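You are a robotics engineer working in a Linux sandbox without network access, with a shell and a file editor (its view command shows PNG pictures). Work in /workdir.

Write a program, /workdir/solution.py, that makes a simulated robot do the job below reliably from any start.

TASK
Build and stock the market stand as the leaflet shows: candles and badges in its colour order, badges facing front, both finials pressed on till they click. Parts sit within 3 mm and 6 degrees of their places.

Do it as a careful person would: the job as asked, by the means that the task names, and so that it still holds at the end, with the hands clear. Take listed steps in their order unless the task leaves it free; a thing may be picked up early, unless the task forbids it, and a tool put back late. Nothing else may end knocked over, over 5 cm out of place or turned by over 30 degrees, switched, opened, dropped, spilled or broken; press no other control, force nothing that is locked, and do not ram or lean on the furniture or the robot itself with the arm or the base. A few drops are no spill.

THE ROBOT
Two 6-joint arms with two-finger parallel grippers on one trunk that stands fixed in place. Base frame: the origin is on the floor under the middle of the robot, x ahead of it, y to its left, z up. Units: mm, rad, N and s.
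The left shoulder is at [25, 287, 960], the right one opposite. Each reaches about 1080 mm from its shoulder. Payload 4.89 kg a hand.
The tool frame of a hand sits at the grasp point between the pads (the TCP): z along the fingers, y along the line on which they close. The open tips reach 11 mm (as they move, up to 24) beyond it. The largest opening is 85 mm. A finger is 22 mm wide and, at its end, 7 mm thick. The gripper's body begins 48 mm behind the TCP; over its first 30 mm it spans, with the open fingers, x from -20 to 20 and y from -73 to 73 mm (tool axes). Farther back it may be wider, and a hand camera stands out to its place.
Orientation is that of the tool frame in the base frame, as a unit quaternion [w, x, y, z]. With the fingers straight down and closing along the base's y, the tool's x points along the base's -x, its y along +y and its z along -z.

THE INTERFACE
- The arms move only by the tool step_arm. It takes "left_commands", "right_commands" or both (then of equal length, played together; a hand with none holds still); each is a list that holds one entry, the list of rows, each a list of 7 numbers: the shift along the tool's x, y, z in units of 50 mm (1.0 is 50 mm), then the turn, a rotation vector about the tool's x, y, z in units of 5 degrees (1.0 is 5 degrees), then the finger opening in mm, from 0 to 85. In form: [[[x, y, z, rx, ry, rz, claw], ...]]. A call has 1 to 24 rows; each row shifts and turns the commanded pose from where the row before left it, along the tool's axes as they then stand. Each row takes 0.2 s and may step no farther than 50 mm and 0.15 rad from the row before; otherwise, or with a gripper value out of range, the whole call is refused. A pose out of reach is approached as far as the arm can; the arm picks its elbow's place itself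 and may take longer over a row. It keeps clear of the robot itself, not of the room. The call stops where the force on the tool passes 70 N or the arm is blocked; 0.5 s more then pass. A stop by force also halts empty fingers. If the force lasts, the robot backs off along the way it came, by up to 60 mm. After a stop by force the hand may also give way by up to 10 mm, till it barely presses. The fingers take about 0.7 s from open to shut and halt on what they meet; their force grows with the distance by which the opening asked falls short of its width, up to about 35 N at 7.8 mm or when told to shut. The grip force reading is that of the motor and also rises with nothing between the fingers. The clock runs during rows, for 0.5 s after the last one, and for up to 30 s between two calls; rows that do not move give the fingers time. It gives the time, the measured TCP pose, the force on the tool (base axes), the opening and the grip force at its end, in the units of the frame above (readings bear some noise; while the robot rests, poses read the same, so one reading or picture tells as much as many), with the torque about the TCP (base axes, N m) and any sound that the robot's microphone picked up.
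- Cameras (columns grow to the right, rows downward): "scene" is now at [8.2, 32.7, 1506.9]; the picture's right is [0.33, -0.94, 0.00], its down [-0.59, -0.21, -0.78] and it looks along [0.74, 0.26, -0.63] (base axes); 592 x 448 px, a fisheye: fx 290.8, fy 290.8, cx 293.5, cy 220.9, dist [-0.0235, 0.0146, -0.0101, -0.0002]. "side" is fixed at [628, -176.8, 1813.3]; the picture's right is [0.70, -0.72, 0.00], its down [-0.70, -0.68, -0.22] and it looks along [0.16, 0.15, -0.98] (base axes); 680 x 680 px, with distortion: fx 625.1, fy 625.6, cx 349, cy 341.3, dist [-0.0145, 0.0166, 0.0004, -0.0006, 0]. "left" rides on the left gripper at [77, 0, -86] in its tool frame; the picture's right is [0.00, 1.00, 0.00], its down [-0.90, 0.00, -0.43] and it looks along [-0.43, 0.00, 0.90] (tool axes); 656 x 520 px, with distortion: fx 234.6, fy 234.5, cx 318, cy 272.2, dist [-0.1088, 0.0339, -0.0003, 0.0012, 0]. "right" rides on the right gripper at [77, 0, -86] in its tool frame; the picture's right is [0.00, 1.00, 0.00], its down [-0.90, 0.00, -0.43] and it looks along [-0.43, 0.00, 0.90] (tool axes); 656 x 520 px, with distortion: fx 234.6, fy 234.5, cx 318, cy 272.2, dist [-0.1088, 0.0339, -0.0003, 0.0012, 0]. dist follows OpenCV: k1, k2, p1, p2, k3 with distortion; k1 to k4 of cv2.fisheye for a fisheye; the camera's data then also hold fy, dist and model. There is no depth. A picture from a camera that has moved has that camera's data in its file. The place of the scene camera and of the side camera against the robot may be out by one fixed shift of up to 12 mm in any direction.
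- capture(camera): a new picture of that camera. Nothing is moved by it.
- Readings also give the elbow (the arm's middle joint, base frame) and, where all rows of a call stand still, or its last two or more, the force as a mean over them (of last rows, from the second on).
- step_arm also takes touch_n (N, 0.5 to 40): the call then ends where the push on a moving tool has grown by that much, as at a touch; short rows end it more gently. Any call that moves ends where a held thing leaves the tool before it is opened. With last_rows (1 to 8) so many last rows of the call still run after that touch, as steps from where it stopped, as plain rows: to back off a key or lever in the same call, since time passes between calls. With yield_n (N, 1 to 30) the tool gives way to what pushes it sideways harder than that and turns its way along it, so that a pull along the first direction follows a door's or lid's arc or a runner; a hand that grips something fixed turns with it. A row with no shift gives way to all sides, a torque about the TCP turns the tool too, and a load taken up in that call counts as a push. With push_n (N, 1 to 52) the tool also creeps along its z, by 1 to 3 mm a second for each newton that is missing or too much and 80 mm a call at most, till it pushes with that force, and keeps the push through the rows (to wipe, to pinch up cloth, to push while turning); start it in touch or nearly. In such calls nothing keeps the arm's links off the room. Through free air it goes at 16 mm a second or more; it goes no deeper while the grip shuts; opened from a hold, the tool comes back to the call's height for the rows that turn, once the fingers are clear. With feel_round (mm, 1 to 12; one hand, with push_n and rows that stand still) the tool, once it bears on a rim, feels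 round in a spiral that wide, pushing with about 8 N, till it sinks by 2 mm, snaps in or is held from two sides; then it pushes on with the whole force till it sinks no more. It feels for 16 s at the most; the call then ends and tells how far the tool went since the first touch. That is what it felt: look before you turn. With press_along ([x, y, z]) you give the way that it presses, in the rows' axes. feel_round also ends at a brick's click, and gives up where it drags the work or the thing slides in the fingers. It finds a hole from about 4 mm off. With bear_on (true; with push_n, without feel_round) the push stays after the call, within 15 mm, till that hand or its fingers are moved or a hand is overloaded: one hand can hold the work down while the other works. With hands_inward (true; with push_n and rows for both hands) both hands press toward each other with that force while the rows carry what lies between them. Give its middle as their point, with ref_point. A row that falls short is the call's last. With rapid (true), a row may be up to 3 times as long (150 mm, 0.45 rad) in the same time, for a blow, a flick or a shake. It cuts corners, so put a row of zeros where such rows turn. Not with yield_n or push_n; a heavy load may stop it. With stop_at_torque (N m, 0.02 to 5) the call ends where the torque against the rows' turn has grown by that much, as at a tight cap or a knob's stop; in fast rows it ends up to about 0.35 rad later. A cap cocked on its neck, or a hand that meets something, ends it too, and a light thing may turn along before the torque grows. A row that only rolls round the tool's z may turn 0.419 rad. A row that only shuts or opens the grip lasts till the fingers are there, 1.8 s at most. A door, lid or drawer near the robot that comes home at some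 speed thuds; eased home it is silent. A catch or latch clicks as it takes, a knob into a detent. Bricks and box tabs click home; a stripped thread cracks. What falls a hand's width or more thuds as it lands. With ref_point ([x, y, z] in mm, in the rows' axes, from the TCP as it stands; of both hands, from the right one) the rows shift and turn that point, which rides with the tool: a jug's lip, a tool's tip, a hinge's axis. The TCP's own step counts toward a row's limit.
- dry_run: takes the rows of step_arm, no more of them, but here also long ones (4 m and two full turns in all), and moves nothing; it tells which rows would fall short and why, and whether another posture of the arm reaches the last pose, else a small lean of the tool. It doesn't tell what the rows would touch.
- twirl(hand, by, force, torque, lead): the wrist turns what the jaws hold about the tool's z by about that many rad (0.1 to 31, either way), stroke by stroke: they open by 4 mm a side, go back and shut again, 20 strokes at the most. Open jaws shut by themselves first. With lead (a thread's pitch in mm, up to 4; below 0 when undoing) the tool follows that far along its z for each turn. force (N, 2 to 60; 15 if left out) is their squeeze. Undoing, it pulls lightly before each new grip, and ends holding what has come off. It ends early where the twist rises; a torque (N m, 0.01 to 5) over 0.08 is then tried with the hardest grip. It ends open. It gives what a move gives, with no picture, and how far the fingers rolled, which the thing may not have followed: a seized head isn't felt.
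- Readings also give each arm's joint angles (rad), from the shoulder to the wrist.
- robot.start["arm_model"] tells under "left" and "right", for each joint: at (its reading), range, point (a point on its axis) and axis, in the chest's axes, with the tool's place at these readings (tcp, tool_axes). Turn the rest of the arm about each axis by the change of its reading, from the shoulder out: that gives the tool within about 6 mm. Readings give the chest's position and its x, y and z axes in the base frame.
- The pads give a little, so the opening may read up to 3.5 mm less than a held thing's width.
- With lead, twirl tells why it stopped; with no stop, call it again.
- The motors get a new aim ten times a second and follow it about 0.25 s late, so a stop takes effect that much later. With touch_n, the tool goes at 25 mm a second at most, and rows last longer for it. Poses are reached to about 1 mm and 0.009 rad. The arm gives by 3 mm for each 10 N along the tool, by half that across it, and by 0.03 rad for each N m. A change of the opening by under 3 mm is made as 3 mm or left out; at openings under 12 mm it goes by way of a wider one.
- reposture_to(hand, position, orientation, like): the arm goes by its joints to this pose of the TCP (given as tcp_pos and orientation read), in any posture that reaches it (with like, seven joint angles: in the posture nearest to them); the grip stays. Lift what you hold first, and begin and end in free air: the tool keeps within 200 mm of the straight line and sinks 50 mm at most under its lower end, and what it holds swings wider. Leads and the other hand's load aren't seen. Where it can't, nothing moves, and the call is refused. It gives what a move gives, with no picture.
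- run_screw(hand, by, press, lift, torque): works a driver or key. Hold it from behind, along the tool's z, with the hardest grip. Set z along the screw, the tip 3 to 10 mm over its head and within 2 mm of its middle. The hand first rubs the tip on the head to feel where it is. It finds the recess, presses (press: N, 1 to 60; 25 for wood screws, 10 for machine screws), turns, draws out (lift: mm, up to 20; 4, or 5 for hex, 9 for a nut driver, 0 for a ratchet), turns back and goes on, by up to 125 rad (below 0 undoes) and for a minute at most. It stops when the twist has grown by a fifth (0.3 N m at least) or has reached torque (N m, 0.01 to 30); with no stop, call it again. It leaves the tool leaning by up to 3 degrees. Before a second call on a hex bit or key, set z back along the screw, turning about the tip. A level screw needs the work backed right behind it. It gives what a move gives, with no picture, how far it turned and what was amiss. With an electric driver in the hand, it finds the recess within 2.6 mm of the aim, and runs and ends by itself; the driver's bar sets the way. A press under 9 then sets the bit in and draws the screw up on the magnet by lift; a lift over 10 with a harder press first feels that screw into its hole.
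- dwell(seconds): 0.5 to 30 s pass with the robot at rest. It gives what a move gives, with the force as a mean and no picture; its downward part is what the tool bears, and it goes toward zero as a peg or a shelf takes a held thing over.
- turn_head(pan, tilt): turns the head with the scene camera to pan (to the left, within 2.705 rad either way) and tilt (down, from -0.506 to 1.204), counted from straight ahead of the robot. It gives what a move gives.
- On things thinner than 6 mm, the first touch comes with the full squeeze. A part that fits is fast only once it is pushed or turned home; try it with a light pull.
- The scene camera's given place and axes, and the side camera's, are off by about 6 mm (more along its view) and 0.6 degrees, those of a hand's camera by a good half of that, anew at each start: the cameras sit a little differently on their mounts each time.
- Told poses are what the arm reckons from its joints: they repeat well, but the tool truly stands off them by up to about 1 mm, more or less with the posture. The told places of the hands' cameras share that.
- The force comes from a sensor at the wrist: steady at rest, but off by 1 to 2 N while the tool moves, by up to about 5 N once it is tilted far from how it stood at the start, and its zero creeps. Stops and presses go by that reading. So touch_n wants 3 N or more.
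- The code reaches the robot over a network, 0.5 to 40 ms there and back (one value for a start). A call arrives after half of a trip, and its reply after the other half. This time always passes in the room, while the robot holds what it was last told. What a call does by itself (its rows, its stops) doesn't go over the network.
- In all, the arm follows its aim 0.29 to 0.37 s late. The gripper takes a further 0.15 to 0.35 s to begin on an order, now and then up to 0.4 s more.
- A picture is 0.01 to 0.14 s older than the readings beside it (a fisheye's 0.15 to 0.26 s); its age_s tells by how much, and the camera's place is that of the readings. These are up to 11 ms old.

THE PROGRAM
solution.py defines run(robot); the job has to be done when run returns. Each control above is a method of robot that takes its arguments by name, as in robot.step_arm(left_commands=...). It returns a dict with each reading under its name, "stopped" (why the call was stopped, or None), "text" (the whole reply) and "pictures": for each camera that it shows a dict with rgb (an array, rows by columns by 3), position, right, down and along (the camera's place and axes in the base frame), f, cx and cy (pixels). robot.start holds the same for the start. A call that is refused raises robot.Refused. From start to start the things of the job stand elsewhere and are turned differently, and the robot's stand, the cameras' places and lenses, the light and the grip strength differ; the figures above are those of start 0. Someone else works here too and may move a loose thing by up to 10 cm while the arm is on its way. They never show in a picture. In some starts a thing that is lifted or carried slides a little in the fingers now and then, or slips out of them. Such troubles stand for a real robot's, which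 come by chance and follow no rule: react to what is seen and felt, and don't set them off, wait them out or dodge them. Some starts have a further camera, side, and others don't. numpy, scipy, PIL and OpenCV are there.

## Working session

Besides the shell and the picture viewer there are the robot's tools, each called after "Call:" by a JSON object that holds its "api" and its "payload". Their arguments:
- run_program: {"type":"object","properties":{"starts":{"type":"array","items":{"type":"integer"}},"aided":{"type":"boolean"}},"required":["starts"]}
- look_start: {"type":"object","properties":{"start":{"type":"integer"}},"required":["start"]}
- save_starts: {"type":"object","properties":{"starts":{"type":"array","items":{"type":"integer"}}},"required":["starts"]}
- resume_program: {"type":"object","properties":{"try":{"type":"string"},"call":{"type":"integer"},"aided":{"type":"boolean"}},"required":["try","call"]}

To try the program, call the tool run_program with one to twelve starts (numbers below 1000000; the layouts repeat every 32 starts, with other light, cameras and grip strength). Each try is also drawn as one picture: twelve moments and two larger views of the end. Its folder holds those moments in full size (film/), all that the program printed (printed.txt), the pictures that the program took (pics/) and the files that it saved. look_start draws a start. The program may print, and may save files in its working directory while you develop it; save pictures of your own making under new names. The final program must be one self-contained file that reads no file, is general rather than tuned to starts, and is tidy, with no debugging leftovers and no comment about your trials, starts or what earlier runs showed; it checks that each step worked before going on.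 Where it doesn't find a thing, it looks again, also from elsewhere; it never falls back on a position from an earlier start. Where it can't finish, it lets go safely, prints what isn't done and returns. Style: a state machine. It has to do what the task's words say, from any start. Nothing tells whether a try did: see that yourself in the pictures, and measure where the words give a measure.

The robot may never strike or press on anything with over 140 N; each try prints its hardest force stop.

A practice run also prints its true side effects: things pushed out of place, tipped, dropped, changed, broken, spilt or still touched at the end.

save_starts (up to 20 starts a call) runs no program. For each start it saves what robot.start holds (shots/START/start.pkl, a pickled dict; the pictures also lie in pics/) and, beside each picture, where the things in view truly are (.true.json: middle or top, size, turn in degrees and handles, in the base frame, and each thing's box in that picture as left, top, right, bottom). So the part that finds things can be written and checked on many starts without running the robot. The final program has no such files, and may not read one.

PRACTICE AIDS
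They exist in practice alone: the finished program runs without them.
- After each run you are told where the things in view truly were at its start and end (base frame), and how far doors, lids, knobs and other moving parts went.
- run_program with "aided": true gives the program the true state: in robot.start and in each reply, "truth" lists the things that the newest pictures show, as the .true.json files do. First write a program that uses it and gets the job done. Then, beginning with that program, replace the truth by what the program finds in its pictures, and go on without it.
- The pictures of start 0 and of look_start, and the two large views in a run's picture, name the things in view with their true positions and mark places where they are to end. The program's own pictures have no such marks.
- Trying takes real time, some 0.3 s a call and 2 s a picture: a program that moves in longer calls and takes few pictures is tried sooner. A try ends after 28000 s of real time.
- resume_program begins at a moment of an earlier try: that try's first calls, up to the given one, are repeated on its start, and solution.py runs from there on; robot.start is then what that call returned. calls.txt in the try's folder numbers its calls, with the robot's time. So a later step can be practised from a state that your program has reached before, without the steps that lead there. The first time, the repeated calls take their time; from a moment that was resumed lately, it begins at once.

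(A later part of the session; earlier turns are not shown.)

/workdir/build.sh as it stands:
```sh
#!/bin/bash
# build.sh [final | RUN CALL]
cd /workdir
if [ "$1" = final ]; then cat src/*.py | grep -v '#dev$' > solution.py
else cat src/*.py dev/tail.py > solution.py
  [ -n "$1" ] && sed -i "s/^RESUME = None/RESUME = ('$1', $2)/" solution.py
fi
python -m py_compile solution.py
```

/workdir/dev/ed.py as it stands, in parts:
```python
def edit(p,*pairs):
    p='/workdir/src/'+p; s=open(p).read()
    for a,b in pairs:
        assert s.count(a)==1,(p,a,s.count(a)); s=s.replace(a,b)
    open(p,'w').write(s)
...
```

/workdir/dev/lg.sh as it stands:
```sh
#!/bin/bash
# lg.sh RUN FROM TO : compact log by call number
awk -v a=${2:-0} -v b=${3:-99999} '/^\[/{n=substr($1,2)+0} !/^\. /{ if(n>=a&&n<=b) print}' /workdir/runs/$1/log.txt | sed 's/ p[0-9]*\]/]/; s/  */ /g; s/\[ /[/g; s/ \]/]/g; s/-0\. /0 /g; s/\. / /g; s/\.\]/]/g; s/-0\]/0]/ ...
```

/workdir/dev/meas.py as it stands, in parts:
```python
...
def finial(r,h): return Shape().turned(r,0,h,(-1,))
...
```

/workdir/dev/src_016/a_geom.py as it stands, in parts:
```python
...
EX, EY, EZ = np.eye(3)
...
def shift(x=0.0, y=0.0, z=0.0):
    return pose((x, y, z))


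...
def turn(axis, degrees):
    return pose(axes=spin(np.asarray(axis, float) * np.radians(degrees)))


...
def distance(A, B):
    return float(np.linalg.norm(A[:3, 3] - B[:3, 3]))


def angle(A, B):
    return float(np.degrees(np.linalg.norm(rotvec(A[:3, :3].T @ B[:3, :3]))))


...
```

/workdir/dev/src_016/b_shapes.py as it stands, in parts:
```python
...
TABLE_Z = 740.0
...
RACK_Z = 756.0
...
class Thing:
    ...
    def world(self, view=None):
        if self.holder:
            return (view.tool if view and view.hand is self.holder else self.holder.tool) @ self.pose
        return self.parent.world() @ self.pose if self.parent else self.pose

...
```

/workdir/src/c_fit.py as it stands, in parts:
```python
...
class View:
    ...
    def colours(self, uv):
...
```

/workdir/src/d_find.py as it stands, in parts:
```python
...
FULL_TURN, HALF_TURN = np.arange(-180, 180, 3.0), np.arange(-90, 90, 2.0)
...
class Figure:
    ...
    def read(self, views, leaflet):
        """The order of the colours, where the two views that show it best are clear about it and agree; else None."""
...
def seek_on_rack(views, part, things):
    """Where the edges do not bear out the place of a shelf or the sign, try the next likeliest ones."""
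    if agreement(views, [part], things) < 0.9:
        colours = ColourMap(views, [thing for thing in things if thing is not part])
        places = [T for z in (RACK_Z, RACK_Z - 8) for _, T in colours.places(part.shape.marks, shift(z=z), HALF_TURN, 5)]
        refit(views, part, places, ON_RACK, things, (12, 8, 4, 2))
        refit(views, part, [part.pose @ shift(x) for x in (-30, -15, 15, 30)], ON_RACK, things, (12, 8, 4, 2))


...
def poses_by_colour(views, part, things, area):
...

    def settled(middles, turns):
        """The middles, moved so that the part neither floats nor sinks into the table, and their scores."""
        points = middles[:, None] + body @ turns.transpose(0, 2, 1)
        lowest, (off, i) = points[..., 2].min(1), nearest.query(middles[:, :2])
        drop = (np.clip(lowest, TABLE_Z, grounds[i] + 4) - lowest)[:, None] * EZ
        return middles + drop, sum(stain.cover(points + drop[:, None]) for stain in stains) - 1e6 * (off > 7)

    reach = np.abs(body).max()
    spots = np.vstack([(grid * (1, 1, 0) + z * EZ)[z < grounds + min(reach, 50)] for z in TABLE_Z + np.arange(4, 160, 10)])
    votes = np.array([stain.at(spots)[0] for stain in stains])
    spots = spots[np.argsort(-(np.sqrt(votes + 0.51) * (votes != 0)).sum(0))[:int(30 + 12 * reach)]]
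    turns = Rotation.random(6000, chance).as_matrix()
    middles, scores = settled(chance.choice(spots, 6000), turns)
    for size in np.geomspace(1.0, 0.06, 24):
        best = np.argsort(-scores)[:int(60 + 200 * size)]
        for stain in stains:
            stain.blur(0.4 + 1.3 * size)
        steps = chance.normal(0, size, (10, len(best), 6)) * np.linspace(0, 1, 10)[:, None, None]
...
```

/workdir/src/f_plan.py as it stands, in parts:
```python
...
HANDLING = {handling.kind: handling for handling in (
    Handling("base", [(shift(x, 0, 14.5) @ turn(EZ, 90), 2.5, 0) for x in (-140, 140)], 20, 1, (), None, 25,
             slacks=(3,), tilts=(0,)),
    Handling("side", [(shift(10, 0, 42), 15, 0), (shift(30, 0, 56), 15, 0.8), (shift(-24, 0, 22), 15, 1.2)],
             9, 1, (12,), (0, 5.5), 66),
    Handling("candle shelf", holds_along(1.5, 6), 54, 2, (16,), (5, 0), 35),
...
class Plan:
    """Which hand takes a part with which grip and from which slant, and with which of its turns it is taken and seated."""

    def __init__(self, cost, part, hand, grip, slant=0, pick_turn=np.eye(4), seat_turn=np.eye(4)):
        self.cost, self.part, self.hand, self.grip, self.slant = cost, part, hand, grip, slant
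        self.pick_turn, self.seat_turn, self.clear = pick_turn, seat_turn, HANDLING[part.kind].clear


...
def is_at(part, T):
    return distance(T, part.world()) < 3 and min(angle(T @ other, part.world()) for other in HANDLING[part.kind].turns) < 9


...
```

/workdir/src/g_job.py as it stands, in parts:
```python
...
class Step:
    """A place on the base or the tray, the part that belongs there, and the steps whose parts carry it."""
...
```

```bash
cd /workdir && sed -n 1,380p src/g_job.py
```

```text
# ---------------------------------------------------------------------------
# The job
# ---------------------------------------------------------------------------

# Poses to look over the table from: position, yaw and tilt.
TOURS = {
    "right": [((860, -290, 1000), 0, 0), ((880, -240, 980), 0, 20), ((900, -20, 950), 0, 45),
              ((870, 10, 1000), 0, 20), ((790, 10, 1000), 0, 0)],
    "left": [((800, 320, 1000), 0, 0), ((900, 320, 980), 0, 10)],
}
DETOURS = [(0, 0, 0), (-20, 40, 20), (20, -40, 10), (-50, 0, 40)]       # shifts of the tours for further looks
LOOK_HEIGHT = 920.0

MAX_SLIDES, MAX_MISHAPS = 7, 9


class Step:
    """A place on the base or the tray, the part that belongs there, and the steps whose parts carry it."""

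    def __init__(self, kind, colour, root, place, supports=()):
        self.kind, self.colour, self.root, self.place, self.supports = kind, colour, root, place, supports
        self.ledges = (TRAY_TOP - place[2, 3],) if root.kind == "tray" else HANDLING[kind].ledges
        self.depth = self.ledges[0]
        self.part, self.proud, self.clicked, self.presses = None, False, False, 0

    def __str__(self):
        return f"{self.colour} {self.kind}"

    def carrier(self):
        if not self.supports:
            return self.root
        return self.supports[0].part if len(self.supports) == 1 else self.supports[0].part.parent

    def seat(self):
        """Where the part has to go, as its supports really stand."""
        if not self.supports:
            return self.root.world() @ self.place
        x, y, z = self.place[:3, 3]
        first, last = self.supports[0], self.supports[-1]
        xs = (x - 50, x + 50) if first is last else (first.place[0, 3], last.place[0, 3])
        left, right = [carry(support.part.world() @ inverse(support.place), (at, y, z + self.depth))
                       for support, at in zip((first, last), xs)]
        yaw = np.degrees(np.arctan2(*(right - left)[1::-1]))
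        return at_height(pose((left + right) / 2), TABLE_Z + z) @ turn(EZ, yaw)


def leaflet_steps(base, badges, candles):
    sides = [Step("side", "brown", base, shift(x, 0, 8) @ turn(EZ, 90)) for x in (-125, 125)]
    lower = Step("candle shelf", "pink", base, shift(0, -30, 56), sides)
    upper = Step("badge shelf", "teal", base, shift(0, 30, 92), sides)
    posts = [Step("post", "amber", base, shift(x, 30, 93), [upper]) for x in (-100, 100)]
    sign = Step("sign", "cream", base, shift(0, 30, 174), posts)
    return (sides + [lower, upper]
            + [Step("badge", colour, base, shift(44 * i, 30, 95), [upper]) for colour, i in zip(badges, ROW)]
            + [Step("candle", colour, base, shift(54 * i, -30, 20), [lower]) for colour, i in zip(candles, ROW)]
            + posts + [sign] + [Step("finial", "red", base, shift(x, 30, 211), [sign]) for x in (-100, 100)])


class Job:
    """The state machine. Each state is a method that returns the next one; a Trouble leads to recover."""

    def __init__(self, robot):
        self.refused = robot.Refused
        self.hands = [Hand(robot, "left"), Hand(robot, "right")]
        self.left, self.right = self.hands
        self.things, self.parts, self.steps, self.views = [], [], [], []
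        self.hand = self.base = self.tray = self.leaflet = self.tray_places = self.room_at = self.area = None
        self.step = self.plan = self.goal = self.lost = None
        self.slides, self.mishaps, self.misses = 0, 0, []

    def run(self):
        state = self.survey
        while state:
            try:
                log("state", state.__name__, quiet=True)  #dev
                state = state()
            except (Trouble, self.refused) as trouble:
                print(f"{self.step or 'at the start'}: {trouble}")
                log("TROUBLE", state.__name__, trouble)  #dev
                state = None if state == self.give_up else self.recover

    # ----- moving -----

    def other_hand(self, hand):
        return self.right if hand is self.left else self.left

    def use(self, hand):
        """Park the other arm, so that this one has the table to itself."""
        if hand is not self.hand:
            self.park(self.other_hand(hand))
            self.hand = hand

    def park(self, hand):
        self.travel(hand, tool_pose((470, 460 * hand.sign, 1050)))

    def travel(self, hand, goal):
        for T in route(hand, goal, self.things):
            if (distance(T, hand.tool) > 1.5 or angle(T, hand.tool) > 1) and not hand.go(T, 32 if hand.load else 45):
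                raise Trouble(f"the {hand.name} arm was stopped: {hand.stopped}")
        if distance(goal, hand.tool) > 8:
            raise Trouble(f"the {hand.name} arm fell short")

    def withdraw(self, slant=0):
        """Open the fingers and draw them off the part."""
        hand = self.hand
        hand.grip(self.plan.grip.opening)
        goal = hand.within_reach(pose(way_out(hand.tool, slant) * (self.plan.clear + 10)) @ hand.tool)
        hand.glide((goal - hand.tool)[:3, 3], 15)

    def draw_out(self, height):
        """Raise the held part gently out of what it sits in. Where that comes along, set it back: False."""
        hand, start = self.hand, self.hand.tool
        pressed = hand.force[2] - hand.free_force[2]
        if pressed > 3:
            hand.rise(pressed / STIFFNESS)
        for aside in (1, -2, 2, -1):
            free = hand.rise(start[2, 3] + height - hand.tool[2, 3], 3.5, touch_n=4.5)
            log("draw", round(hand.tool[2, 3] - start[2, 3], 1), hand.force - hand.free_force, quiet=free)  #dev
            if hand.force[2] < hand.free_force[2] - 4.5:
                break
            if free:
                return True
            hand.glide(0.7 * aside * hand.tool[:3, 1])
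        hand.glide((start - hand.tool)[:3, 3], 3.0, touch_n=10)
        return False

    # ----- looking -----

    def look_from(self, hand, T):
        """A view from the pose T, or from as little over it as is safe."""
        self.use(hand)
        obstacles = obstacles_of(self.things, but=hand.load)
        tools = [hand.within_reach(shift(z=z) @ T) for z in range(0, 200, 15)]
        self.travel(hand, next((T for T in tools if is_clear(hand, T, obstacles)), tools[-1]))
        return hand.look()

    def tour(self, hand):
        detour = pose(DETOURS[self.mishaps % len(DETOURS)])
        return [self.look_from(hand, detour @ tool_pose(*stop)) for stop in TOURS[hand.name]]

    def circle(self, hand, thing, yaws, height):
        """Views of a thing, from this height or as little more as is safe, with the hand turned by each of the yaws."""
        views, sample = [], next(view for view in self.views if view.hand is hand)
        obstacles = obstacles_of(self.things, but=hand.load)
        for yaw in yaws:
            for z in np.arange(height, 1130, 30):
                over = at_height(pose(thing.middle()), z) @ turn(EZ, yaw)
                tools = [hand.within_reach(over @ tool_pose((x, y, 0), 0, tilt))
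                         for x in (-40, 0, 40) for y in (-50, 0, 50) for tilt in (0, 20)]
                tools = [T for T in tools if hand.strain(T) < np.inf and is_clear(hand, T, obstacles)]
                if tools:
                    views.append(self.look_from(hand, max(tools, key=lambda T: sample.moved_to(T).coverage(thing))))
                    break
        return views

    def step_aside(self):
        """A view from beside where the hand is, which shows the face of what it has just let go."""
        hand, obstacles = self.hand, obstacles_of(self.things)
        tools = [hand.within_reach(shift(z=z) @ hand.tool @ shift(y=y)) for z in (0, 20, 40, 80) for y in (-50, 50)]
        return self.look_from(hand, next((T for T in tools if is_clear(hand, T, obstacles)), hand.tool))

    def find(self, kind, colour, views, z, yaws, spread, play=SETTLED):
        (score, T), = ColourMap(views).places(SHAPES[kind].marks, shift(z=z), yaws, 1)
        thing = Thing(kind, colour, T, play)
        fit(views, {thing: spread}, self.things, (12, 8, 4, 2))
        log("find", kind, round(score, 2), thing.pose[:3, 3], round(yaw_of(thing.pose), 1), round(lean_of(thing.pose), 1), round(agreement(views, [thing], self.things), 2))  #dev
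        if score < 0.4:
            raise Trouble(f"the {kind} is not to be seen")
        self.things.append(thing)
        return thing

    def find_again(self, root):
        """Look at the base or the tray from above, and find it also where it has been moved."""
        before = root.pose  #dev
        views = self.circle(self.hand, root, (0,), 980 + 25 * (self.mishaps % 3))
        if track(views, root, self.things) < 0.8:
            views += self.circle(self.hand, root, (-45, 45), 1020)
            seek_moved(views, root, self.things)
            if track(views, root, self.things) < 0.5:
                raise Trouble(f"the {root.kind} is not to be seen")
        log("again", root.kind, root.pose[:3, 3], round(yaw_of(root.pose), 1), tw(before, root.pose), len(views), round(agreement(views, [root], self.things), 2))  #dev

    def fill_tray(self, views):
        def add(kind, colour, T):
            part = Thing(kind, colour, T)
            part.seat(self.tray.pose @ T, self.tray)
            self.tray_places[part] = T
            self.parts.append(part)
            self.things.append(part)
            return part

        for x in (35, 90):
            add("side", "brown", shift(x, 70, 4) @ turn(EZ, 90))
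        for x in (-90, -30):
            add("post", "amber", shift(x, 115, 5))
        for kind, y, colours in (("badge", -120, BADGE_FIGURE.colours), ("candle", -55, CANDLE_FIGURE.colours)):
            row = [add(kind, None, shift(58 * i, y, 4)) for i in ROW]
            table = [[presence(views, Thing(kind, colour, part.world()), []) for colour in colours] for part in row]
            order, _, lead = best_order(np.sqrt(table), colours)
            log(kind, order, round(lead, 2))  #dev
            if lead < 0.4:
                raise Trouble(f"the {kind}s in the tray cannot be told apart")
            for part, colour in zip(row, order):
                part.colour = colour
        on_tray = ColourMap(views, self.things, around(self.tray.pose[:2, 3], 130))
        for score, T in on_tray.places(SHAPES["finial"].marks, shift(z=TABLE_Z + TRAY_TOP), [0], 2):
            log("finial", round(score, 2), (inverse(self.tray.pose) @ T)[:3, 3])  #dev
            finial = add("finial", "red", inverse(self.tray.pose) @ T)
            finial.home, finial.play = None, UPRIGHT
            del self.tray_places[finial]
            fit(views, {finial: finial.play}, self.things, (8, 4, 2))

    def spot(self):
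        """Look at the part that is to be taken, and bring its pose up to date."""
        part, view = self.plan.part, self.hand.look()
        before = part.world()
        agreed = track([view], part.lineage()[-1], self.things)
        log("spot", tw(before, part.world()), round(agreed, 2), edge_count([view], [part], self.things), round(presence([view], part, self.things), 2), quiet=agreed > 0.7 and distance(before, part.world()) < 2.5)  #dev
        if agreed >= 0.5 and not is_missing([view], part, self.things):
            self.hand.trust(view)
        elif lean_of(before) > 6 and not part.parent and agreed > 0.25:
            part.pose = before          # the search saw this fallen part better than one close look does
        else:
            raise Trouble(f"the {part.kind} is not where it was")

    def sight(self, resting=False):
        """Look at the held part and at its seat, and bring both up to date."""
        hand, root, view = self.hand, self.step.root, self.hand.look()
        before = hand.load.pose, root.pose  #dev
        track_load([view], hand.load, self.things, resting)
        agreed = track([view], root, self.things)
        log("sight part", tw(before[0], hand.load.pose), edge_count([view], [hand.load], self.things), "root", tw(before[1], root.pose)[[0, 1, 5]], round(agreed, 2))  #dev
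        if agreed < (0.5 if root is self.base else 0.3):
            raise Trouble(f"the {root.kind} is not where it was")
        hand.trust(view)
        return view

    # ----- states: getting ready -----

    def survey(self):
        """Find the base, the tray and the leaflet, and learn how the right hand's camera sits."""
        self.things, self.parts, self.tray_places = [], [], {}
        for hand in self.hands:
            hand.claw, hand.mount = 20.0, hand.told_mount
        self.views = views = self.tour(self.right)
        self.base = self.find("base", "wood", views, TABLE_Z, FULL_TURN, ON_TABLE)
        self.tray = self.find("tray", "wood", views, TABLE_Z, FULL_TURN, ON_TABLE)
        self.leaflet = self.find("leaflet", "cream", views[1:3], TABLE_Z, np.arange(-150, -30, 3.0), LEANING)
        views += self.circle(self.right, self.base, (-60, 75), 950)
        self.calibrate([self.base, self.tray])
        self.fill_tray(views)
        return self.survey_rack

    def calibrate(self, things):
        fit(self.views, dict.fromkeys(things, ON_TABLE), self.things, (10, 6, 3, 2, 2), calibrate=True)
        errors = [outline_errors([view], [thing], self.things) for view in self.views for thing in things]
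        log("calibrate", self.base.pose[:3, 3], round(yaw_of(self.base.pose), 2), [round((e < 1.2).mean(), 2) for e in errors if len(e) > 200])  #dev
        if any(np.percentile(each, 35) > 1.2 for each in errors if len(each) > 200):
            raise Trouble("the pictures do not agree with each other")

    def survey_rack(self):
        """Learn how the left hand's camera sits, and find the shelves and the sign."""
        views = self.tour(self.left)
        self.views = self.views + views
        views += self.circle(self.left, self.base, (0, -75, 60), 950)
        self.views += views[len(TOURS["left"]):]
        self.calibrate([self.base])
        for kind, colour in (("candle shelf", "pink"), ("badge shelf", "teal"), ("sign", "cream")):
            self.parts.append(self.find(kind, colour, views, RACK_Z, HALF_TURN, ON_RACK, LOOSE))
        for part in self.parts[-3:]:
            seek_on_rack(views, part, self.things)
            log("rack", part.pose[:3, 3], round(agreement(views, [part], self.things), 2))  #dev
        colours = ColourMap(self.views, self.things)
        self.room_at, self.area = colours.room_around(self.base), colours.table_area()
        log("area", np.array(self.area).ravel())  #dev
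        return self.read_leaflet

    def read_leaflet(self):
        fit(self.views, {self.leaflet: LEANING}, self.things, (12, 8, 4, 2))
        badges, candles = [figure.read(self.views, self.leaflet) for figure in (BADGE_FIGURE, CANDLE_FIGURE)]
        if not (badges and candles):
            raise Trouble("the colours on the leaflet are not clear")
        print(f"The leaflet shows the badges {', '.join(badges)} and the candles {', '.join(candles)}.")
        self.steps, self.mishaps = leaflet_steps(self.base, badges, candles), 0
        return self.make_room

    def parts_for(self, step):
        return [part for part in self.parts
                if (part.kind, part.colour) == (step.kind, step.colour) and self.base not in part.lineage()]

    def make_room(self):
        """Draw the bare base to where the arms reach all its places, if they do so badly where it lies."""
        demands = [(self.parts_for(step)[0], step.place) for step in self.steps
                   if step.kind in ("side", "badge", "finial") and abs(step.place[0, 3]) > 50]
        found = self.slides < MAX_SLIDES and plan_slide(self.base, demands, self.hands, self.things, self.room_at)
        if not found:
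            return self.choose
        self.plan, self.goal = found
        log("slide to", self.goal[:3, 3], round(yaw_of(self.goal)), self.plan.hand.name, round(self.plan.cost, 1))  #dev
        return self.approach

    def slide(self):
        hand, base = self.hand, self.base
        grip = inverse(base.pose) @ hand.tool
        hand.follow([T @ grip for T in slide_path(base.pose, self.goal)[1:]], touch_n=25)
        log("slid", hand.stopped, hand.force, hand.opening, twist_between(self.goal @ grip, hand.tool)[:3])  #dev
        drawn = hand.tool @ inverse(grip)
        base.pose = shift(*drawn[:2, 3], TABLE_Z) @ turn(EZ, yaw_of(drawn))
        self.slides += 1
        self.withdraw()
        self.find_again(base)
        return self.make_room

    # ----- states: taking a part -----

    def stopovers(self, part):
        """Steps that put a part into one of the tray's free places for its kind, either way round."""
        return [Step(part.kind, part.colour, self.tray, place @ turn(EZ, yaw))
                for other, place in self.tray_places.items() if other.kind == part.kind and other.parent is not self.tray
                for yaw in ((0, 180) if part.kind in ("side", "badge") else (0,))]

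    def best_plan(self, parts, steps):
        """The cheapest plan that brings one of the parts to the seat of one of the steps, with that step."""
        plans = [(plan_move(part, part.world(), step.seat(), self.hands, self.things), step)
                 for part in parts for step in steps]
        return min(((plan, step) for plan, step in plans if plan), key=lambda one: one[0].cost, default=(None, self.step))

    def choose(self):
        """Plan the next step. A fallen part may have to go by way of the tray, or be laid down afresh."""
        self.step = step = next((step for step in self.steps if not step.part), None)
        self.plan = self.goal = None
        if not step:
            return self.inspect
        if self.mishaps > MAX_MISHAPS:
            return self.give_up
        self.plan, _ = self.best_plan(self.parts_for(step), [step])
        part = min(self.parts_for(step), key=lambda part: bool(part.parent))
        if not self.plan:
            stopovers = [other for other in self.stopovers(part)
                         if plan_move(part, other.seat(), step.seat(), self.hands, self.things)]
            self.plan, self.step = self.best_plan([part], stopovers)
        if not self.plan:
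            goals = [step.seat()] + [other.seat() for other in stopovers]
            self.plan, self.goal = plan_turn_over(part, goals, self.hands, self.things, self.room_at)
        if not self.plan:
            self.lost = None if part.parent else part
            return self.nudge
        log("==", str(self.step), self.plan.hand.name, tool_angles(self.plan.grip.pose).round(), round(self.plan.cost, 1), self.step.root.kind if self.goal is None else self.goal[:3, 3])  #dev
        return self.approach

    def nudge(self):
        """Push a part that no grip can take clear of what hems it in."""
        found = self.lost and plan_nudge(self.lost, self.hands, self.things, self.area, self.mishaps)
        if found:
            hand, T, sinking, drag = found
            self.use(hand)
            hand.claw = 0.0
            self.travel(hand, hand.within_reach(shift(z=30) @ T))
            if hand.go(shift(z=5) @ T, 5.0, touch_n=4):
                hand.go(shift(z=-sinking) @ T, 1.5, touch_n=4)
            log("nudge", hand.name, tool_angles(T).round(), drag, sinking, (hand.tool - T)[:3, 3], hand.force)  #dev
            hand.glide(drag, 4.0, touch_n=6)
            self.lost.pose = pose((hand.tool - T)[:3, 3] * (1, 1, 0) / (2 if sinking else 1)) @ self.lost.pose
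            hand.glide(-3 * unit(drag))
            hand.rise(30, 10)
        raise Trouble("no grip reaches both the part and its place")

    def grip_pose(self, short=0.0):
        """The tool's pose for the grip, or that far short of it. A part in a seat is taken as the seat has it."""
        part = self.plan.part
        T = (part.world() if part.home is None else part.parent.world() @ part.home) @ self.plan.pick_turn
        return pose(way_out(T @ self.plan.grip.pose, self.plan.slant) * short) @ T @ self.plan.grip.pose

    def approach(self):
        hand, over = self.plan.hand, self.grip_pose(self.plan.clear)
        self.use(hand)
        hand.claw = self.plan.grip.opening
        self.travel(hand, hand.within_reach(at_height(over, max(LOOK_HEIGHT, over[2, 3]))))
        self.spot()
        return self.descend
```

```bash
cd /workdir && sed -n 381,740p src/g_job.py
```

```text
    def descend(self):
        hand, guard = self.hand, {"touch_n": 6} if lean_of(self.plan.part.world()) > 6 else {}
        if not (hand.go(self.grip_pose(self.plan.clear), 25, **guard) and hand.go(self.grip_pose(6), touch_n=6)):
            raise Trouble("the fingers met something")
        self.spot()
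        hand.free_force = hand.force
        hand.go(self.grip_pose(3), touch_n=4)
        hand.glide((self.grip_pose() - hand.tool)[:3, 3], 2.0, touch_n=4)
        if self.plan.grip.grounded and not hand.bears():
            hand.rise(-4, 1.0, touch_n=3.5)
        log("at grip", twist_between(self.grip_pose(), hand.tool)[:3], hand.stopped, hand.force, quiet=not hand.stopped)  #dev
        return self.grasp

    def grasp(self):
        hand, plan = self.hand, self.plan
        held, before = inverse(hand.tool) @ plan.part.world() @ plan.pick_turn, hand.force
        if plan.grip.grounded:          # fingers that miss a flat part must not shut against the ground
            hand.grip(plan.grip.width - 3)
        if not plan.grip.grounded or hand.opening > plan.grip.width - 1.5:
            hand.grip(0.0)
        log("grasp", hand.opening, hand.force - before, twist_between(inverse(plan.grip.pose), held)[:3])  #dev
        if hand.claw or not -4 < hand.opening - plan.grip.width < 2:
            raise Trouble("the fingers did not close on the part")
        if plan.part is self.base:
            return self.slide
        hand.take(plan.part, plan.grip.squared(held))
        return self.lift

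    def lift(self):
        hand, plan = self.hand, self.plan
        if not self.draw_out(FIRST_LIFT):
            hand.let_go()
            raise Trouble("the part does not come free")
        away = way_out(hand.tool, plan.slant) * plan.clear
        if np.hypot(*away[:2]) > 5:
            hand.glide(away, 5.0, touch_n=6)
        if self.goal is not None:
            return self.set_down
        # A part held by the pads' corners creeps out of them till it is upright, so there is no time to show it.
        return self.bring if plan.grip.grounded or plan.grip in HANDLING[plan.part.kind].grips else self.show

    def show(self):
        """Hold the part up before the other hand's camera, which sees from the side how it lies in the fingers."""
        hand, other, part = self.hand, self.other_hand(self.hand), self.plan.part
        self.travel(hand, tool_pose((560, 20 * hand.sign, 1060)))
        views = [hand.look()]
        other.claw = 20.0
        self.travel(other, tool_pose((575, 140 * other.sign, 1055), 0, 0, -35 * other.sign))
        views.append(other.look())
        self.park(other)
        before = part.pose  #dev
        hand.take(part, part.pose)
        track_load(views, part, self.things)
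        part.home, part.play = part.pose, np.minimum(part.play, 0.4)
        log("show", tw(before, part.pose), [edge_count([view], [part], self.things) for view in views], views[1].wobble[:3])  #dev
        return self.replan

    # ----- states: seating it -----

    def seated_tool(self, height):
        """The tool's pose with the held part this high over its seat."""
        return shift(z=height) @ self.step.seat() @ self.plan.seat_turn @ inverse(self.plan.part.pose)

    def seat_axes(self):
        return self.step.seat() @ self.plan.seat_turn

    def offset(self):
        """The held part's position from its seat, in the axes that it will have there."""
        return (inverse(self.seat_axes()) @ self.plan.part.world())[:3, 3]

    def bring(self):
        """Carry the part over all that stands on the base, and see that the base is still there."""
        hand, step = self.hand, self.step
        low = step.depth + SAG
        high = top_of([thing for thing in self.things if step.root in thing.lineage()]) + SAG - step.seat()[2, 3]
        for height in (high, low) if high > low + 12 else (low,):
            self.travel(hand, hand.within_reach(self.seated_tool(height)))
            self.sight()
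        self.misses = []
        return self.gauge

    def hover(self, aside, height):
        """Shift the held part to this place over its seat."""
        for _ in range(2):
            miss = (self.seat_axes() @ pose((*aside, height)) - self.plan.part.world())[:3, 3]
            if np.hypot(*miss[:2]) > 0.45 or abs(miss[2]) > 1.5:
                self.hand.glide(miss)

    def sink(self, force, floors, beyond=4.5):
        """Lower the held part till it bears with the force, or is held up when a little beyond one of the floors."""
        hand = self.hand
        for floor in floors:
            now = self.offset()[2]
            heights = np.arange(floor - beyond, now - 0.5, 1.5)
            heights = np.r_[heights[heights < floor + 6], heights[heights >= floor + 6][::2]][::-1]
            if len(heights):
                hand.follow([shift(z=height - now) @ hand.tool for height in heights], touch_n=force)
                log("sink", force, self.offset(), "TOUCH" if hand.stopped else "", hand.force - hand.free_force, quiet=not hand.bears())  #dev
                if hand.bears():
                    break
        return self.offset()[2]

    def rest_on_rim(self):
        """Take the held part to be level and at the height of the rim of its seat."""
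        part, tool = self.plan.part, self.hand.tool
        swing = np.cross(part.pose[:3, 2], tool[2, :3])[1]
        part.pose = pose(PAD_MIDDLE) @ pose(axes=spin(swing * EY)) @ pose(-PAD_MIDDLE) @ part.pose
        part.home = part.pose = inverse(tool) @ shift(z=self.step.depth - self.offset()[2]) @ part.world()

    def gauge(self):
        """Rest the part on the rim of its seat. That levels it and tells its height, so a look shows the rest."""
        hand, part, step = self.hand, self.plan.part, self.step
        beside = HANDLING[part.kind].beside
        aside = pose(self.seat_axes()[:3, :2] @ (beside or (0, 0)))
        height = max(self.offset()[2], step.depth + 4) if beside else step.depth + 8
        while hand.strain(aside @ self.seated_tool(height)) == np.inf and height > step.depth + 8:
            height -= 4
        if not hand.go(aside @ self.seated_tool(height), touch_n=8):
            raise Trouble("the part met something")
        hand.free_force = hand.force
        if not beside or self.sink(8, (step.depth,), 8.0) < step.depth - 6:
            self.sight()
            return self.insert
        before = part.pose  #dev
        self.rest_on_rim()
        view = self.sight(resting=True)
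        self.rest_on_rim()
        fit([view], {part: part.play * (1, 1, 0.05, 1, 0.1, 1)}, self.things, (6, 3, 2))
        part.home = part.pose
        log("gauge", tw(before, part.pose), "off", tw(self.seat_axes(), part.world()), edge_count([view], [part], self.things))  #dev
        return self.insert

    def insert(self):
        """Lower the part into its seat; where it lands on a ledge, hop round till it goes on.

        A part that spans two supports and lands on one dips onto the other, which then goes along with the hops.
        """
        hand, step, hop = self.hand, self.step, self.step.depth + 2.5
        hand.sounds = ""
        hand.rise(hop + 0.5 - self.offset()[2])
        if angle(hand.tool, self.seated_tool(0)) > 0.4:
            hand.go(pose(self.seat_axes()[:3, :2] @ likeliest_spot(self.misses)) @ self.seated_tool(hop + 0.5))
        dip = 5.0 if len(step.supports) > 1 else 1.5
        for _ in range(8 if len(step.supports) > 1 else 4):
            self.hover(likeliest_spot(self.misses), hop)
            height = self.sink(9, (*step.ledges, 0), 7.5 if step.kind == "side" else 4.5)
            if height < {"finial": 6.5, "side": 4.5}.get(step.kind, min(step.ledges) / 4):
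                return self.settle
            self.misses.append(self.offset()[:2])
            ledge = min(step.ledges, key=lambda level: abs(level - height))
            if not ledge - dip < height < ledge + 1.5:
                break
            hop = min(ledge + 2.5, height + 4)
        if len(self.misses) >= 8 + 4 * self.mishaps or not self.draw_out(max(step.depth - height, 0) + 4 + 2 * dip):
            raise Trouble("the part does not go in")
        return self.gauge

    def settle(self):
        """Push a finial, or a side that sticks, on as far as the fingers' hold allows."""
        kind = self.step.kind
        if (kind == "finial" and "snap" not in self.hand.sounds) or (kind == "side" and self.offset()[2] > 2.2):
            self.sink(16, (0,))
        self.step.clicked = "snap" in self.hand.sounds
        return self.release

    def release(self):
        part, step = self.plan.part, self.step
        step.proud = self.offset()[2] > 2.2
        self.hand.let_go()
        part.seat(step.seat(), step.carrier())
        step.part, step.presses = part, 0
        self.withdraw()
        return self.verify

    def lose(self, step, why):
        """Take it that a step's part is no longer in its seat."""
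        self.lost, step.part = step.part, None
        self.lost.lay(self.lost.world())
        raise Trouble(why)

    def verify(self):
        """See that the part sits in its place; press it down where that is in doubt or where it has to click."""
        step, part, view = self.step, self.step.part, self.step_aside()
        if track([view], step.root, self.things) < 0.5:
            raise Trouble(f"the {step.root.kind} is not where it was")
        log("verify", tw(step.seat(), part.world()), edge_count([view], [part], self.things), round(presence([view], part, self.things, -1), 2))  #dev
        if is_missing([view], part, self.things):
            self.lose(step, "the part did not stay in its seat")
        doubtful = step.proud or agreement([view], [part], self.things) < 0.5
        if step.presses < (2 if step.kind == "finial" and not step.clicked else 1 if doubtful else 0):
            return self.press_down
        if step.root is self.base:
            self.mishaps = 0
        return self.choose

    def press_down(self):
        """Press on top of the part with the shut fingers, which also tells how high it stands."""
        step = self.step
        step.presses += 1
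        step.part.seat(step.seat(), step.carrier())
        hand, T = plan_press(step.part, self.hands, self.things)
        self.use(hand)
        hand.claw, hand.sounds = 0.0, ""
        self.travel(hand, hand.within_reach(shift(z=step.depth + 8) @ T))
        view = hand.look()
        track([view], step.root, self.things)
        hand.trust(view)
        T = plan_press(step.part, [hand], self.things)[1]
        if hand.go(shift(z=5) @ T, 3.0, touch_n=4):
            hand.rise(-10, 1.5, touch_n=4)
        log("on top", hand.name, tool_angles(T), (hand.tool - T)[:3, 3], hand.force)  #dev
        for force in (28, 40, 52) if step.kind == "finial" else (10,):
            if "snap" not in hand.sounds and hand.tool[2, 3] > T[2, 3] - 4:
                hand.press(force)
                log("press", force, (hand.tool - T)[:3, 3], hand.force)  #dev
        height = hand.tool[2, 3] - T[2, 3]
        hand.rise(30, 10)
        hand.grip(30.0)
        step.clicked |= "snap" in hand.sounds
        if abs(height) > 3.5 and not step.clicked:
            self.lose(step, "the part does not sit right")
        step.proud = False
        return self.verify

    # ----- states: putting things right, and ending -----

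    def recover(self):
        """Draw the hand clear, look where things are now, and go on from there."""
        hand, plan, step = self.hand, self.plan, self.step
        self.mishaps += 1
        if self.mishaps > MAX_MISHAPS:
            return self.give_up
        if not self.steps:
            return self.survey
        if hand.load and self.goal is not None and self.find_resting_place():
            return self.set_down
        if hand.load:
            sunk = step.depth + 9 - self.offset()[2]
            if sunk > 2 and np.hypot(*self.offset()[:2]) < 10 and not self.draw_out(sunk):
                return self.release
            self.find_again(step.root)
            return self.show
        if plan and hand is plan.hand and distance(hand.tool, self.grip_pose()) < plan.clear:
            self.withdraw(plan.slant)
        if plan and plan.part is not self.base and not step.part:
            self.lost = plan.part
        self.find_again(self.base)
        if self.lost:
            return self.search
        if step and step.part:
            return self.verify
        return self.choose if self.steps[0].part else self.make_room

    def replan(self):
        """Go on with the held part. Where its seat has got out of reach, put it into the tray or onto the table."""
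        hand, part = self.hand, self.plan.part
        handling, obstacles = HANDLING[part.kind], obstacles_of(self.things, but=part)
        for step in [self.step] + self.stopovers(part):
            tools, strains = handling.strains(hand, step.seat(), inverse(part.pose))
            cost, i = roomiest(hand, tools, strains, self.plan.grip.width + 4, obstacles)
            if cost < np.inf:
                self.step, self.plan.seat_turn = step, handling.turns[i]
                return self.bring
        if not self.find_resting_place():
            raise Trouble("the seat is out of reach")
        return self.set_down

    def find_resting_place(self):
        """Make a free place on the table the goal for the held part, if the hand reaches one."""
        hand, part = self.hand, self.hand.load
        stance = pose(axes=spin(np.cross(hand.tool[:3, 2], -EZ)) @ part.world()[:3, :3])
        rests = resting_poses(part, [stance], part.middle(), self.things, self.room_at)
        self.goal = next((T for T in rests if hand.strain(T @ inverse(part.pose)) < np.inf), None)
        self.plan.seat_turn = np.eye(4)
        return self.goal is not None

    def set_down(self):
        """Lay the held part on the table at the goal."""
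        hand = self.hand
        T = self.goal @ self.plan.seat_turn @ inverse(hand.load.pose)
        self.travel(hand, hand.within_reach(shift(z=SAG) @ T))
        if hand.go(shift(z=4) @ T, 3.5, touch_n=5):
            hand.rise(-8, 1.5, touch_n=5)
        self.lost, self.mishaps = hand.load, self.mishaps + 1
        hand.let_go()
        self.withdraw()
        return self.search

    def views_round(self, part, height):
        hand = self.left if part.middle()[1] > 60 else self.right
        hand.claw = 20.0
        return self.circle(hand, part, (0, -65, 65), height)

    def seek(self, views, part):
        """Whether the views show the part somewhere on the table, and closer ones bear that out."""
        return (seek_part(views, part, self.things, self.area)
                and seek_part(views + self.views_round(part, 880), part, self.things, around(part.middle(), 60)))

    def search(self):
        """Look for a part that is not where it was taken to be: round its old place, then all over the table."""
        part, step, self.plan, self.goal = self.lost, self.step, None, None
        if distance(part.world(), self.tray.pose) < 260:
            self.use(self.right)
            self.find_again(self.tray)
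        views = self.views_round(part, 960)
        track(views, part, self.things)
        log("search", part.middle(), round(presence(views, part, self.things), 2), edge_count(views, [part], self.things))  #dev
        if presence(views, part, self.things) < 0.7 or agreement(views, [part], self.things) < 0.85:
            if not (self.seek(views, part) or self.seek(self.tour(self.left) + self.tour(self.right), part)):
                raise Trouble("the part is not to be seen")
            log("found", part.middle(), part.world()[:3, 2], part.world()[:3, 1])  #dev
        self.lost = None
        if not part.parent:
            rest(part, self.things)
        if part in self.tray_places and is_at(part, self.tray.pose @ self.tray_places[part]):
            part.seat(self.tray.pose @ self.tray_places[part], self.tray)
        elif is_at(part, step.seat()):
            part.seat(step.seat(), step.carrier())
            step.part, step.proud, step.presses = part, True, 0
            return self.verify
        return self.choose if self.steps[0].part or not part.parent else self.make_room

    def inspect(self):
        """Look the finished stand over; a part that is no longer in its place is fetched again."""
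        views = self.circle(self.hand, self.base, (0, -60, 60), 1000)
        if track(views, self.base, self.things) < 0.5:
            raise Trouble("the stand is not where it was")
        log("inspect", [(round(float(presence(views, s.part, self.things)), 1), round(agreement(views, [s.part], self.things), 1)) for s in self.steps])  #dev
        for self.step in self.steps:
            if is_missing(views, self.step.part, self.things):
                self.lose(self.step, "the part is no longer in its seat")
        self.step = None
        return self.finish

    def finish(self):
        for hand in self.hands:
            self.park(hand)
        loose = [str(step) for step in self.steps if step.kind == "finial" and not step.clicked]
        print(f"Not done: no click was heard from {len(loose)} finial(s)." if loose else "The stand is built and stocked.")

    def give_up(self):
        """Say what is left, lay down what is held, and draw the arms back."""
        print("Not done:", ", ".join(str(step) for step in self.steps if not step.part) or "the last check")
        if self.hand and self.hand.load and self.find_resting_place():
            self.set_down()
        for hand in self.hands:
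            self.park(hand)


def run(robot):
    Job(robot).run()
```

```bash
cd /workdir && ./build.sh && (time timeout 550 python /tmp/fake.py 2>&1 | tail -15); awk 'length>120 && !/#dev$/ {print FILENAME": "FNR": "length}' src/*.py; bash dev/lg.sh 018_start169 52 126 | cut -c1-170 | head -90
```

```text
[0 0s p0] sight part [0. 0. 0. 0. 0. 0.] (21, 81) root [0. 0. 0.] 1
[0 0s p0] sight part [0. 0. 0. 0. 0. 0.] (21, 81) root [0. 0. 0.] 1
[0 0s p0] verify [0. 0. 0. 0. 0. 0.] (6, 77) 1
[0 0s p0] == red finial right [0. 8. 0.] 1.2 base
[0 0s p0] grasp 20.0 [0. 0. 0.] [0. 0. 0.]
[0 0s p0] sight part [0. 0. 0. 0. 0. 0.] (11, 24) root [0. 0. 0.] 1
[0 0s p0] sight part [0. 0. 0. 0. 0. 0.] (11, 24) root [0. 0. 0.] 1
[0 0s p0] verify [-0.  0.  0.  0.  0.  0.] (0, 48) 1
[0 0s p0] == red finial right [0. 8. 0.] 1.1 base
[0 0s p0] grasp 20.0 [0. 0. 0.] [ 0.  0. -0.]
[0 0s p0] sight part [0. 0. 0. 0. 0. 0.] (2, 24) root [0. 0. 0.] 1
[0 0s p0] sight part [0. 0. 0. 0. 0. 0.] (2, 24) root [0. 0. 0.] 1
[0 0s p0] verify [0. 0. 0. 0. 0. 0.] (0, 0) 1
[0 0s p0] inspect [(1.0, 1), (1.0, 1), (1.0, 1), (1.0, 1), (1.0, 1), (1.0, 1), (1.0, 1), (1.0, 1), (1.0, 1), (1.0, 1), (1.0, 1), (1.0, 1), (1.0, 1), (1.0, 1), (1.0, 1), (1.0, 1), (1.0, 1)]
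The stand is built and stocked.
src/d_find.py: 169: 121
src/d_find.py: 245: 123
src/f_plan.py: 169: 123
src/f_plan.py: 385: 123
src/g_job.py: 319: 121
src/g_job.py: 326: 122
src/g_job.py: 720: 123
[52 87s] again base [744.4 49 740] -100.8 [-1.9 -0.6 0 0 0 -0.5] 1 0.86
[52 87s] == brown side right [0 24 0] 0.8 base
[64 107s] grasp 8.7 [-0.1 0.3 0.2] [-0.1 -0.1 -0.6]
[69 117s] sight part [-2.6 0.3 -14.8 0.1 3.7 0] (77, 80) root [0.9 0.4 -0.1] 0.9
[71 123s] sink 8 [-1 6.3 11.4] TOUCH [-0.5 0.3 2.1]
[72 123s] sight part [2.3 0 0.2 0 -2.1 0] (75, 78) root [0.5 -0.2 0.1] 0.83
[72 123s] gauge [-0.6 0 0.7 -0.1 -0.2 0.1] off [-1 6.4 12 0 -0.1 0] (71, 80)
[76 127s] sink 9 [0.8 0.5 6.1] [-0.6 0.2 3.5]
[80 133s] sink 8 [0 5.8 11.6] TOUCH [-0.5 0.1 2.1]
[81 133s] sight part [2.7 0 -0.1 0 -1.9 0] (73, 78) root [0.1 0.1 0] 0.83
[81 133s] gauge [0.3 0 0.5 0 -0.5 0] off [0 5.6 12 -0.1 -0.1 0] (69, 80)
[84 137s] sink 9 [-0.5 0.2 7] [-0.3 -0.2 3.6]
[88 142s] sink 8 [0.4 5.2 11.6] TOUCH [0.1 -0.1 1.3]
[89 142s] sight part [2.8 0 -0.5 0 -1.7 0] (70, 78) root [0 -0.2 0] 0.81
[89 142s] gauge [0.1 0.1 0.2 0.1 -0.2 0] off [0.4 5 12 0.1 0 0] (65, 80)
[92 146s] sink 9 [0 0.4 7.2] [-1.4 0.9 4.9]
[96 152s] sink 8 [-0.6 5.7 11.4] TOUCH [0.5 0.3 0.9]
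[97 152s] sight part [2.5 0 -0.4 0 -1.8 0] (73, 78) root [0.1 0 0] 0.82
[97 152s] gauge [0.2 0 0.2 -0.1 -0.3 0] off [-0.3 5.7 12 0.1 -0.1 0] (71, 80)
[101 156s] sink 9 [0.5 0.1 7.8] [-0.5 1.8 5.5]
[105 162s] sink 8 [-0.5 5.8 11.5] TOUCH [0.5 0.7 2]
[106 162s] sight part [2.1 0 -0.8 0 -1.2 0] (74, 78) root [0.7 0 0.1] 0.81
[106 162s] gauge [0.3 0 0.5 0 -0.4 0] off [-0.1 6.1 12 -0.1 -0.1 -0.1] (70, 80)
[110 166s] sink 9 [0.4 0.2 8.5] [-0.3 0.8 5.3]
[114 172s] sink 8 [-0.2 5.6 11.9] TOUCH [1.1 0.4 1]
[115 172s] sight part [2.3 0 -0.5 0 -1.5 0] (72, 78) root [0.3 0 0] 0.82
[115 172s] gauge [0.1 0 0 0 0 0] off [-0.1 5.7 12 0 -0.1 -0.1] (69, 80)
[118 176s] sink 9 [-1.2 -1.5 11.6] TOUCH [1.1 1 0.7]
[122 182s] sink 9 [-0.9 0 -0.3] TOUCH [0.1 1.5 1.6]
[126 186s] verify [-0.2 0.3 0 -0.2 -0.1 0.1] (98, 118) 0.99
[126 186s] == brown side right [0 8 0] 0.0 base
real	0m19.894s
user	0m23.188s
sys	0m0.356s
```

```bash
cd /workdir && cat > /tmp/e1.py <<'EOF'
exec(open('dev/ed.py').read())
edit('d_find.py',
("""        places = [T for z in (RACK_Z, RACK_Z - 8) for _, T in colours.places(part.shape.marks, shift(z=z), HALF_TURN, 5)]
""","""        stances = shift(z=RACK_Z), shift(z=RACK_Z - 8)
        places = [T for stance in stances for _, T in colours.places(part.shape.marks, stance, HALF_TURN, 5)]
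"""),
("""    reach = np.abs(body).max()
    spots = np.vstack([(grid * (1, 1, 0) + z * EZ)[z < grounds + min(reach, 50)] for z in TABLE_Z + np.arange(4, 160, 10)])
""","""    reach, heights = np.abs(body).max(), TABLE_Z + np.arange(4, 160, 10)
    spots = np.vstack([(grid * (1, 1, 0) + z * EZ)[z < grounds + min(reach, 50)] for z in heights])
"""))
edit('f_plan.py',
('''"""Which hand takes a part with which grip and from which slant, and with which of its turns it is taken and seated."""''',
 '''"""Which hand takes a part with which grip and slant, and with which of its turns it is taken and seated."""'''),
("""    return distance(T, part.world()) < 3 and min(angle(T @ other, part.world()) for other in HANDLING[part.kind].turns) < 9
""","""    turned = min(angle(T @ other, part.world()) for other in HANDLING[part.kind].turns)
    return distance(T, part.world()) < 3 and turned < 9
"""))
edit('g_job.py',
("""        return [Step(part.kind, part.colour, self.tray, place @ turn(EZ, yaw))
                for other, place in self.tray_places.items() if other.kind == part.kind and other.parent is not self.tray
                for yaw in ((0, 180) if part.kind in ("side", "badge") else (0,))]
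""","""        free = [T for other, T in self.tray_places.items() if other.kind == part.kind and other.parent is not self.tray]
        yaws = (0, 180) if part.kind in ("side", "badge") else (0,)
        return [Step(part.kind, part.colour, self.tray, place @ turn(EZ, yaw)) for place in free for yaw in yaws]
"""),
("""        return min(((plan, step) for plan, step in plans if plan), key=lambda one: one[0].cost, default=(None, self.step))
""","""        return min((one for one in plans if one[0]), key=lambda one: one[0].cost, default=(None, self.step))
"""),
("""        loose = [str(step) for step in self.steps if step.kind == "finial" and not step.clicked]
        print(f"Not done: no click was heard from {len(loose)} finial(s)." if loose else "The stand is built and stocked.")
""","""        loose = sum(step.kind == "finial" and not step.clicked for step in self.steps)
        print(f"Not done: no click was heard from {loose} finial(s)." if loose else "The stand is built and stocked.")
"""))
EOF
python /tmp/e1.py && ./build.sh && timeout 550 python /tmp/fake.py 2>&1 | tail -2; awk 'length>120 && !/#dev$/ {print FILENAME": "FNR": "length}' src/*.py
```

```text
[0 0s p0] inspect [(1.0, 1), (1.0, 1), (1.0, 1), (1.0, 1), (1.0, 1), (1.0, 1), (1.0, 1), (1.0, 1), (1.0, 1), (1.0, 1), (1.0, 1), (1.0, 1), (1.0, 1), (1.0, 1), (1.0, 1), (1.0, 1), (1.0, 1)]
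The stand is built and stocked.
```

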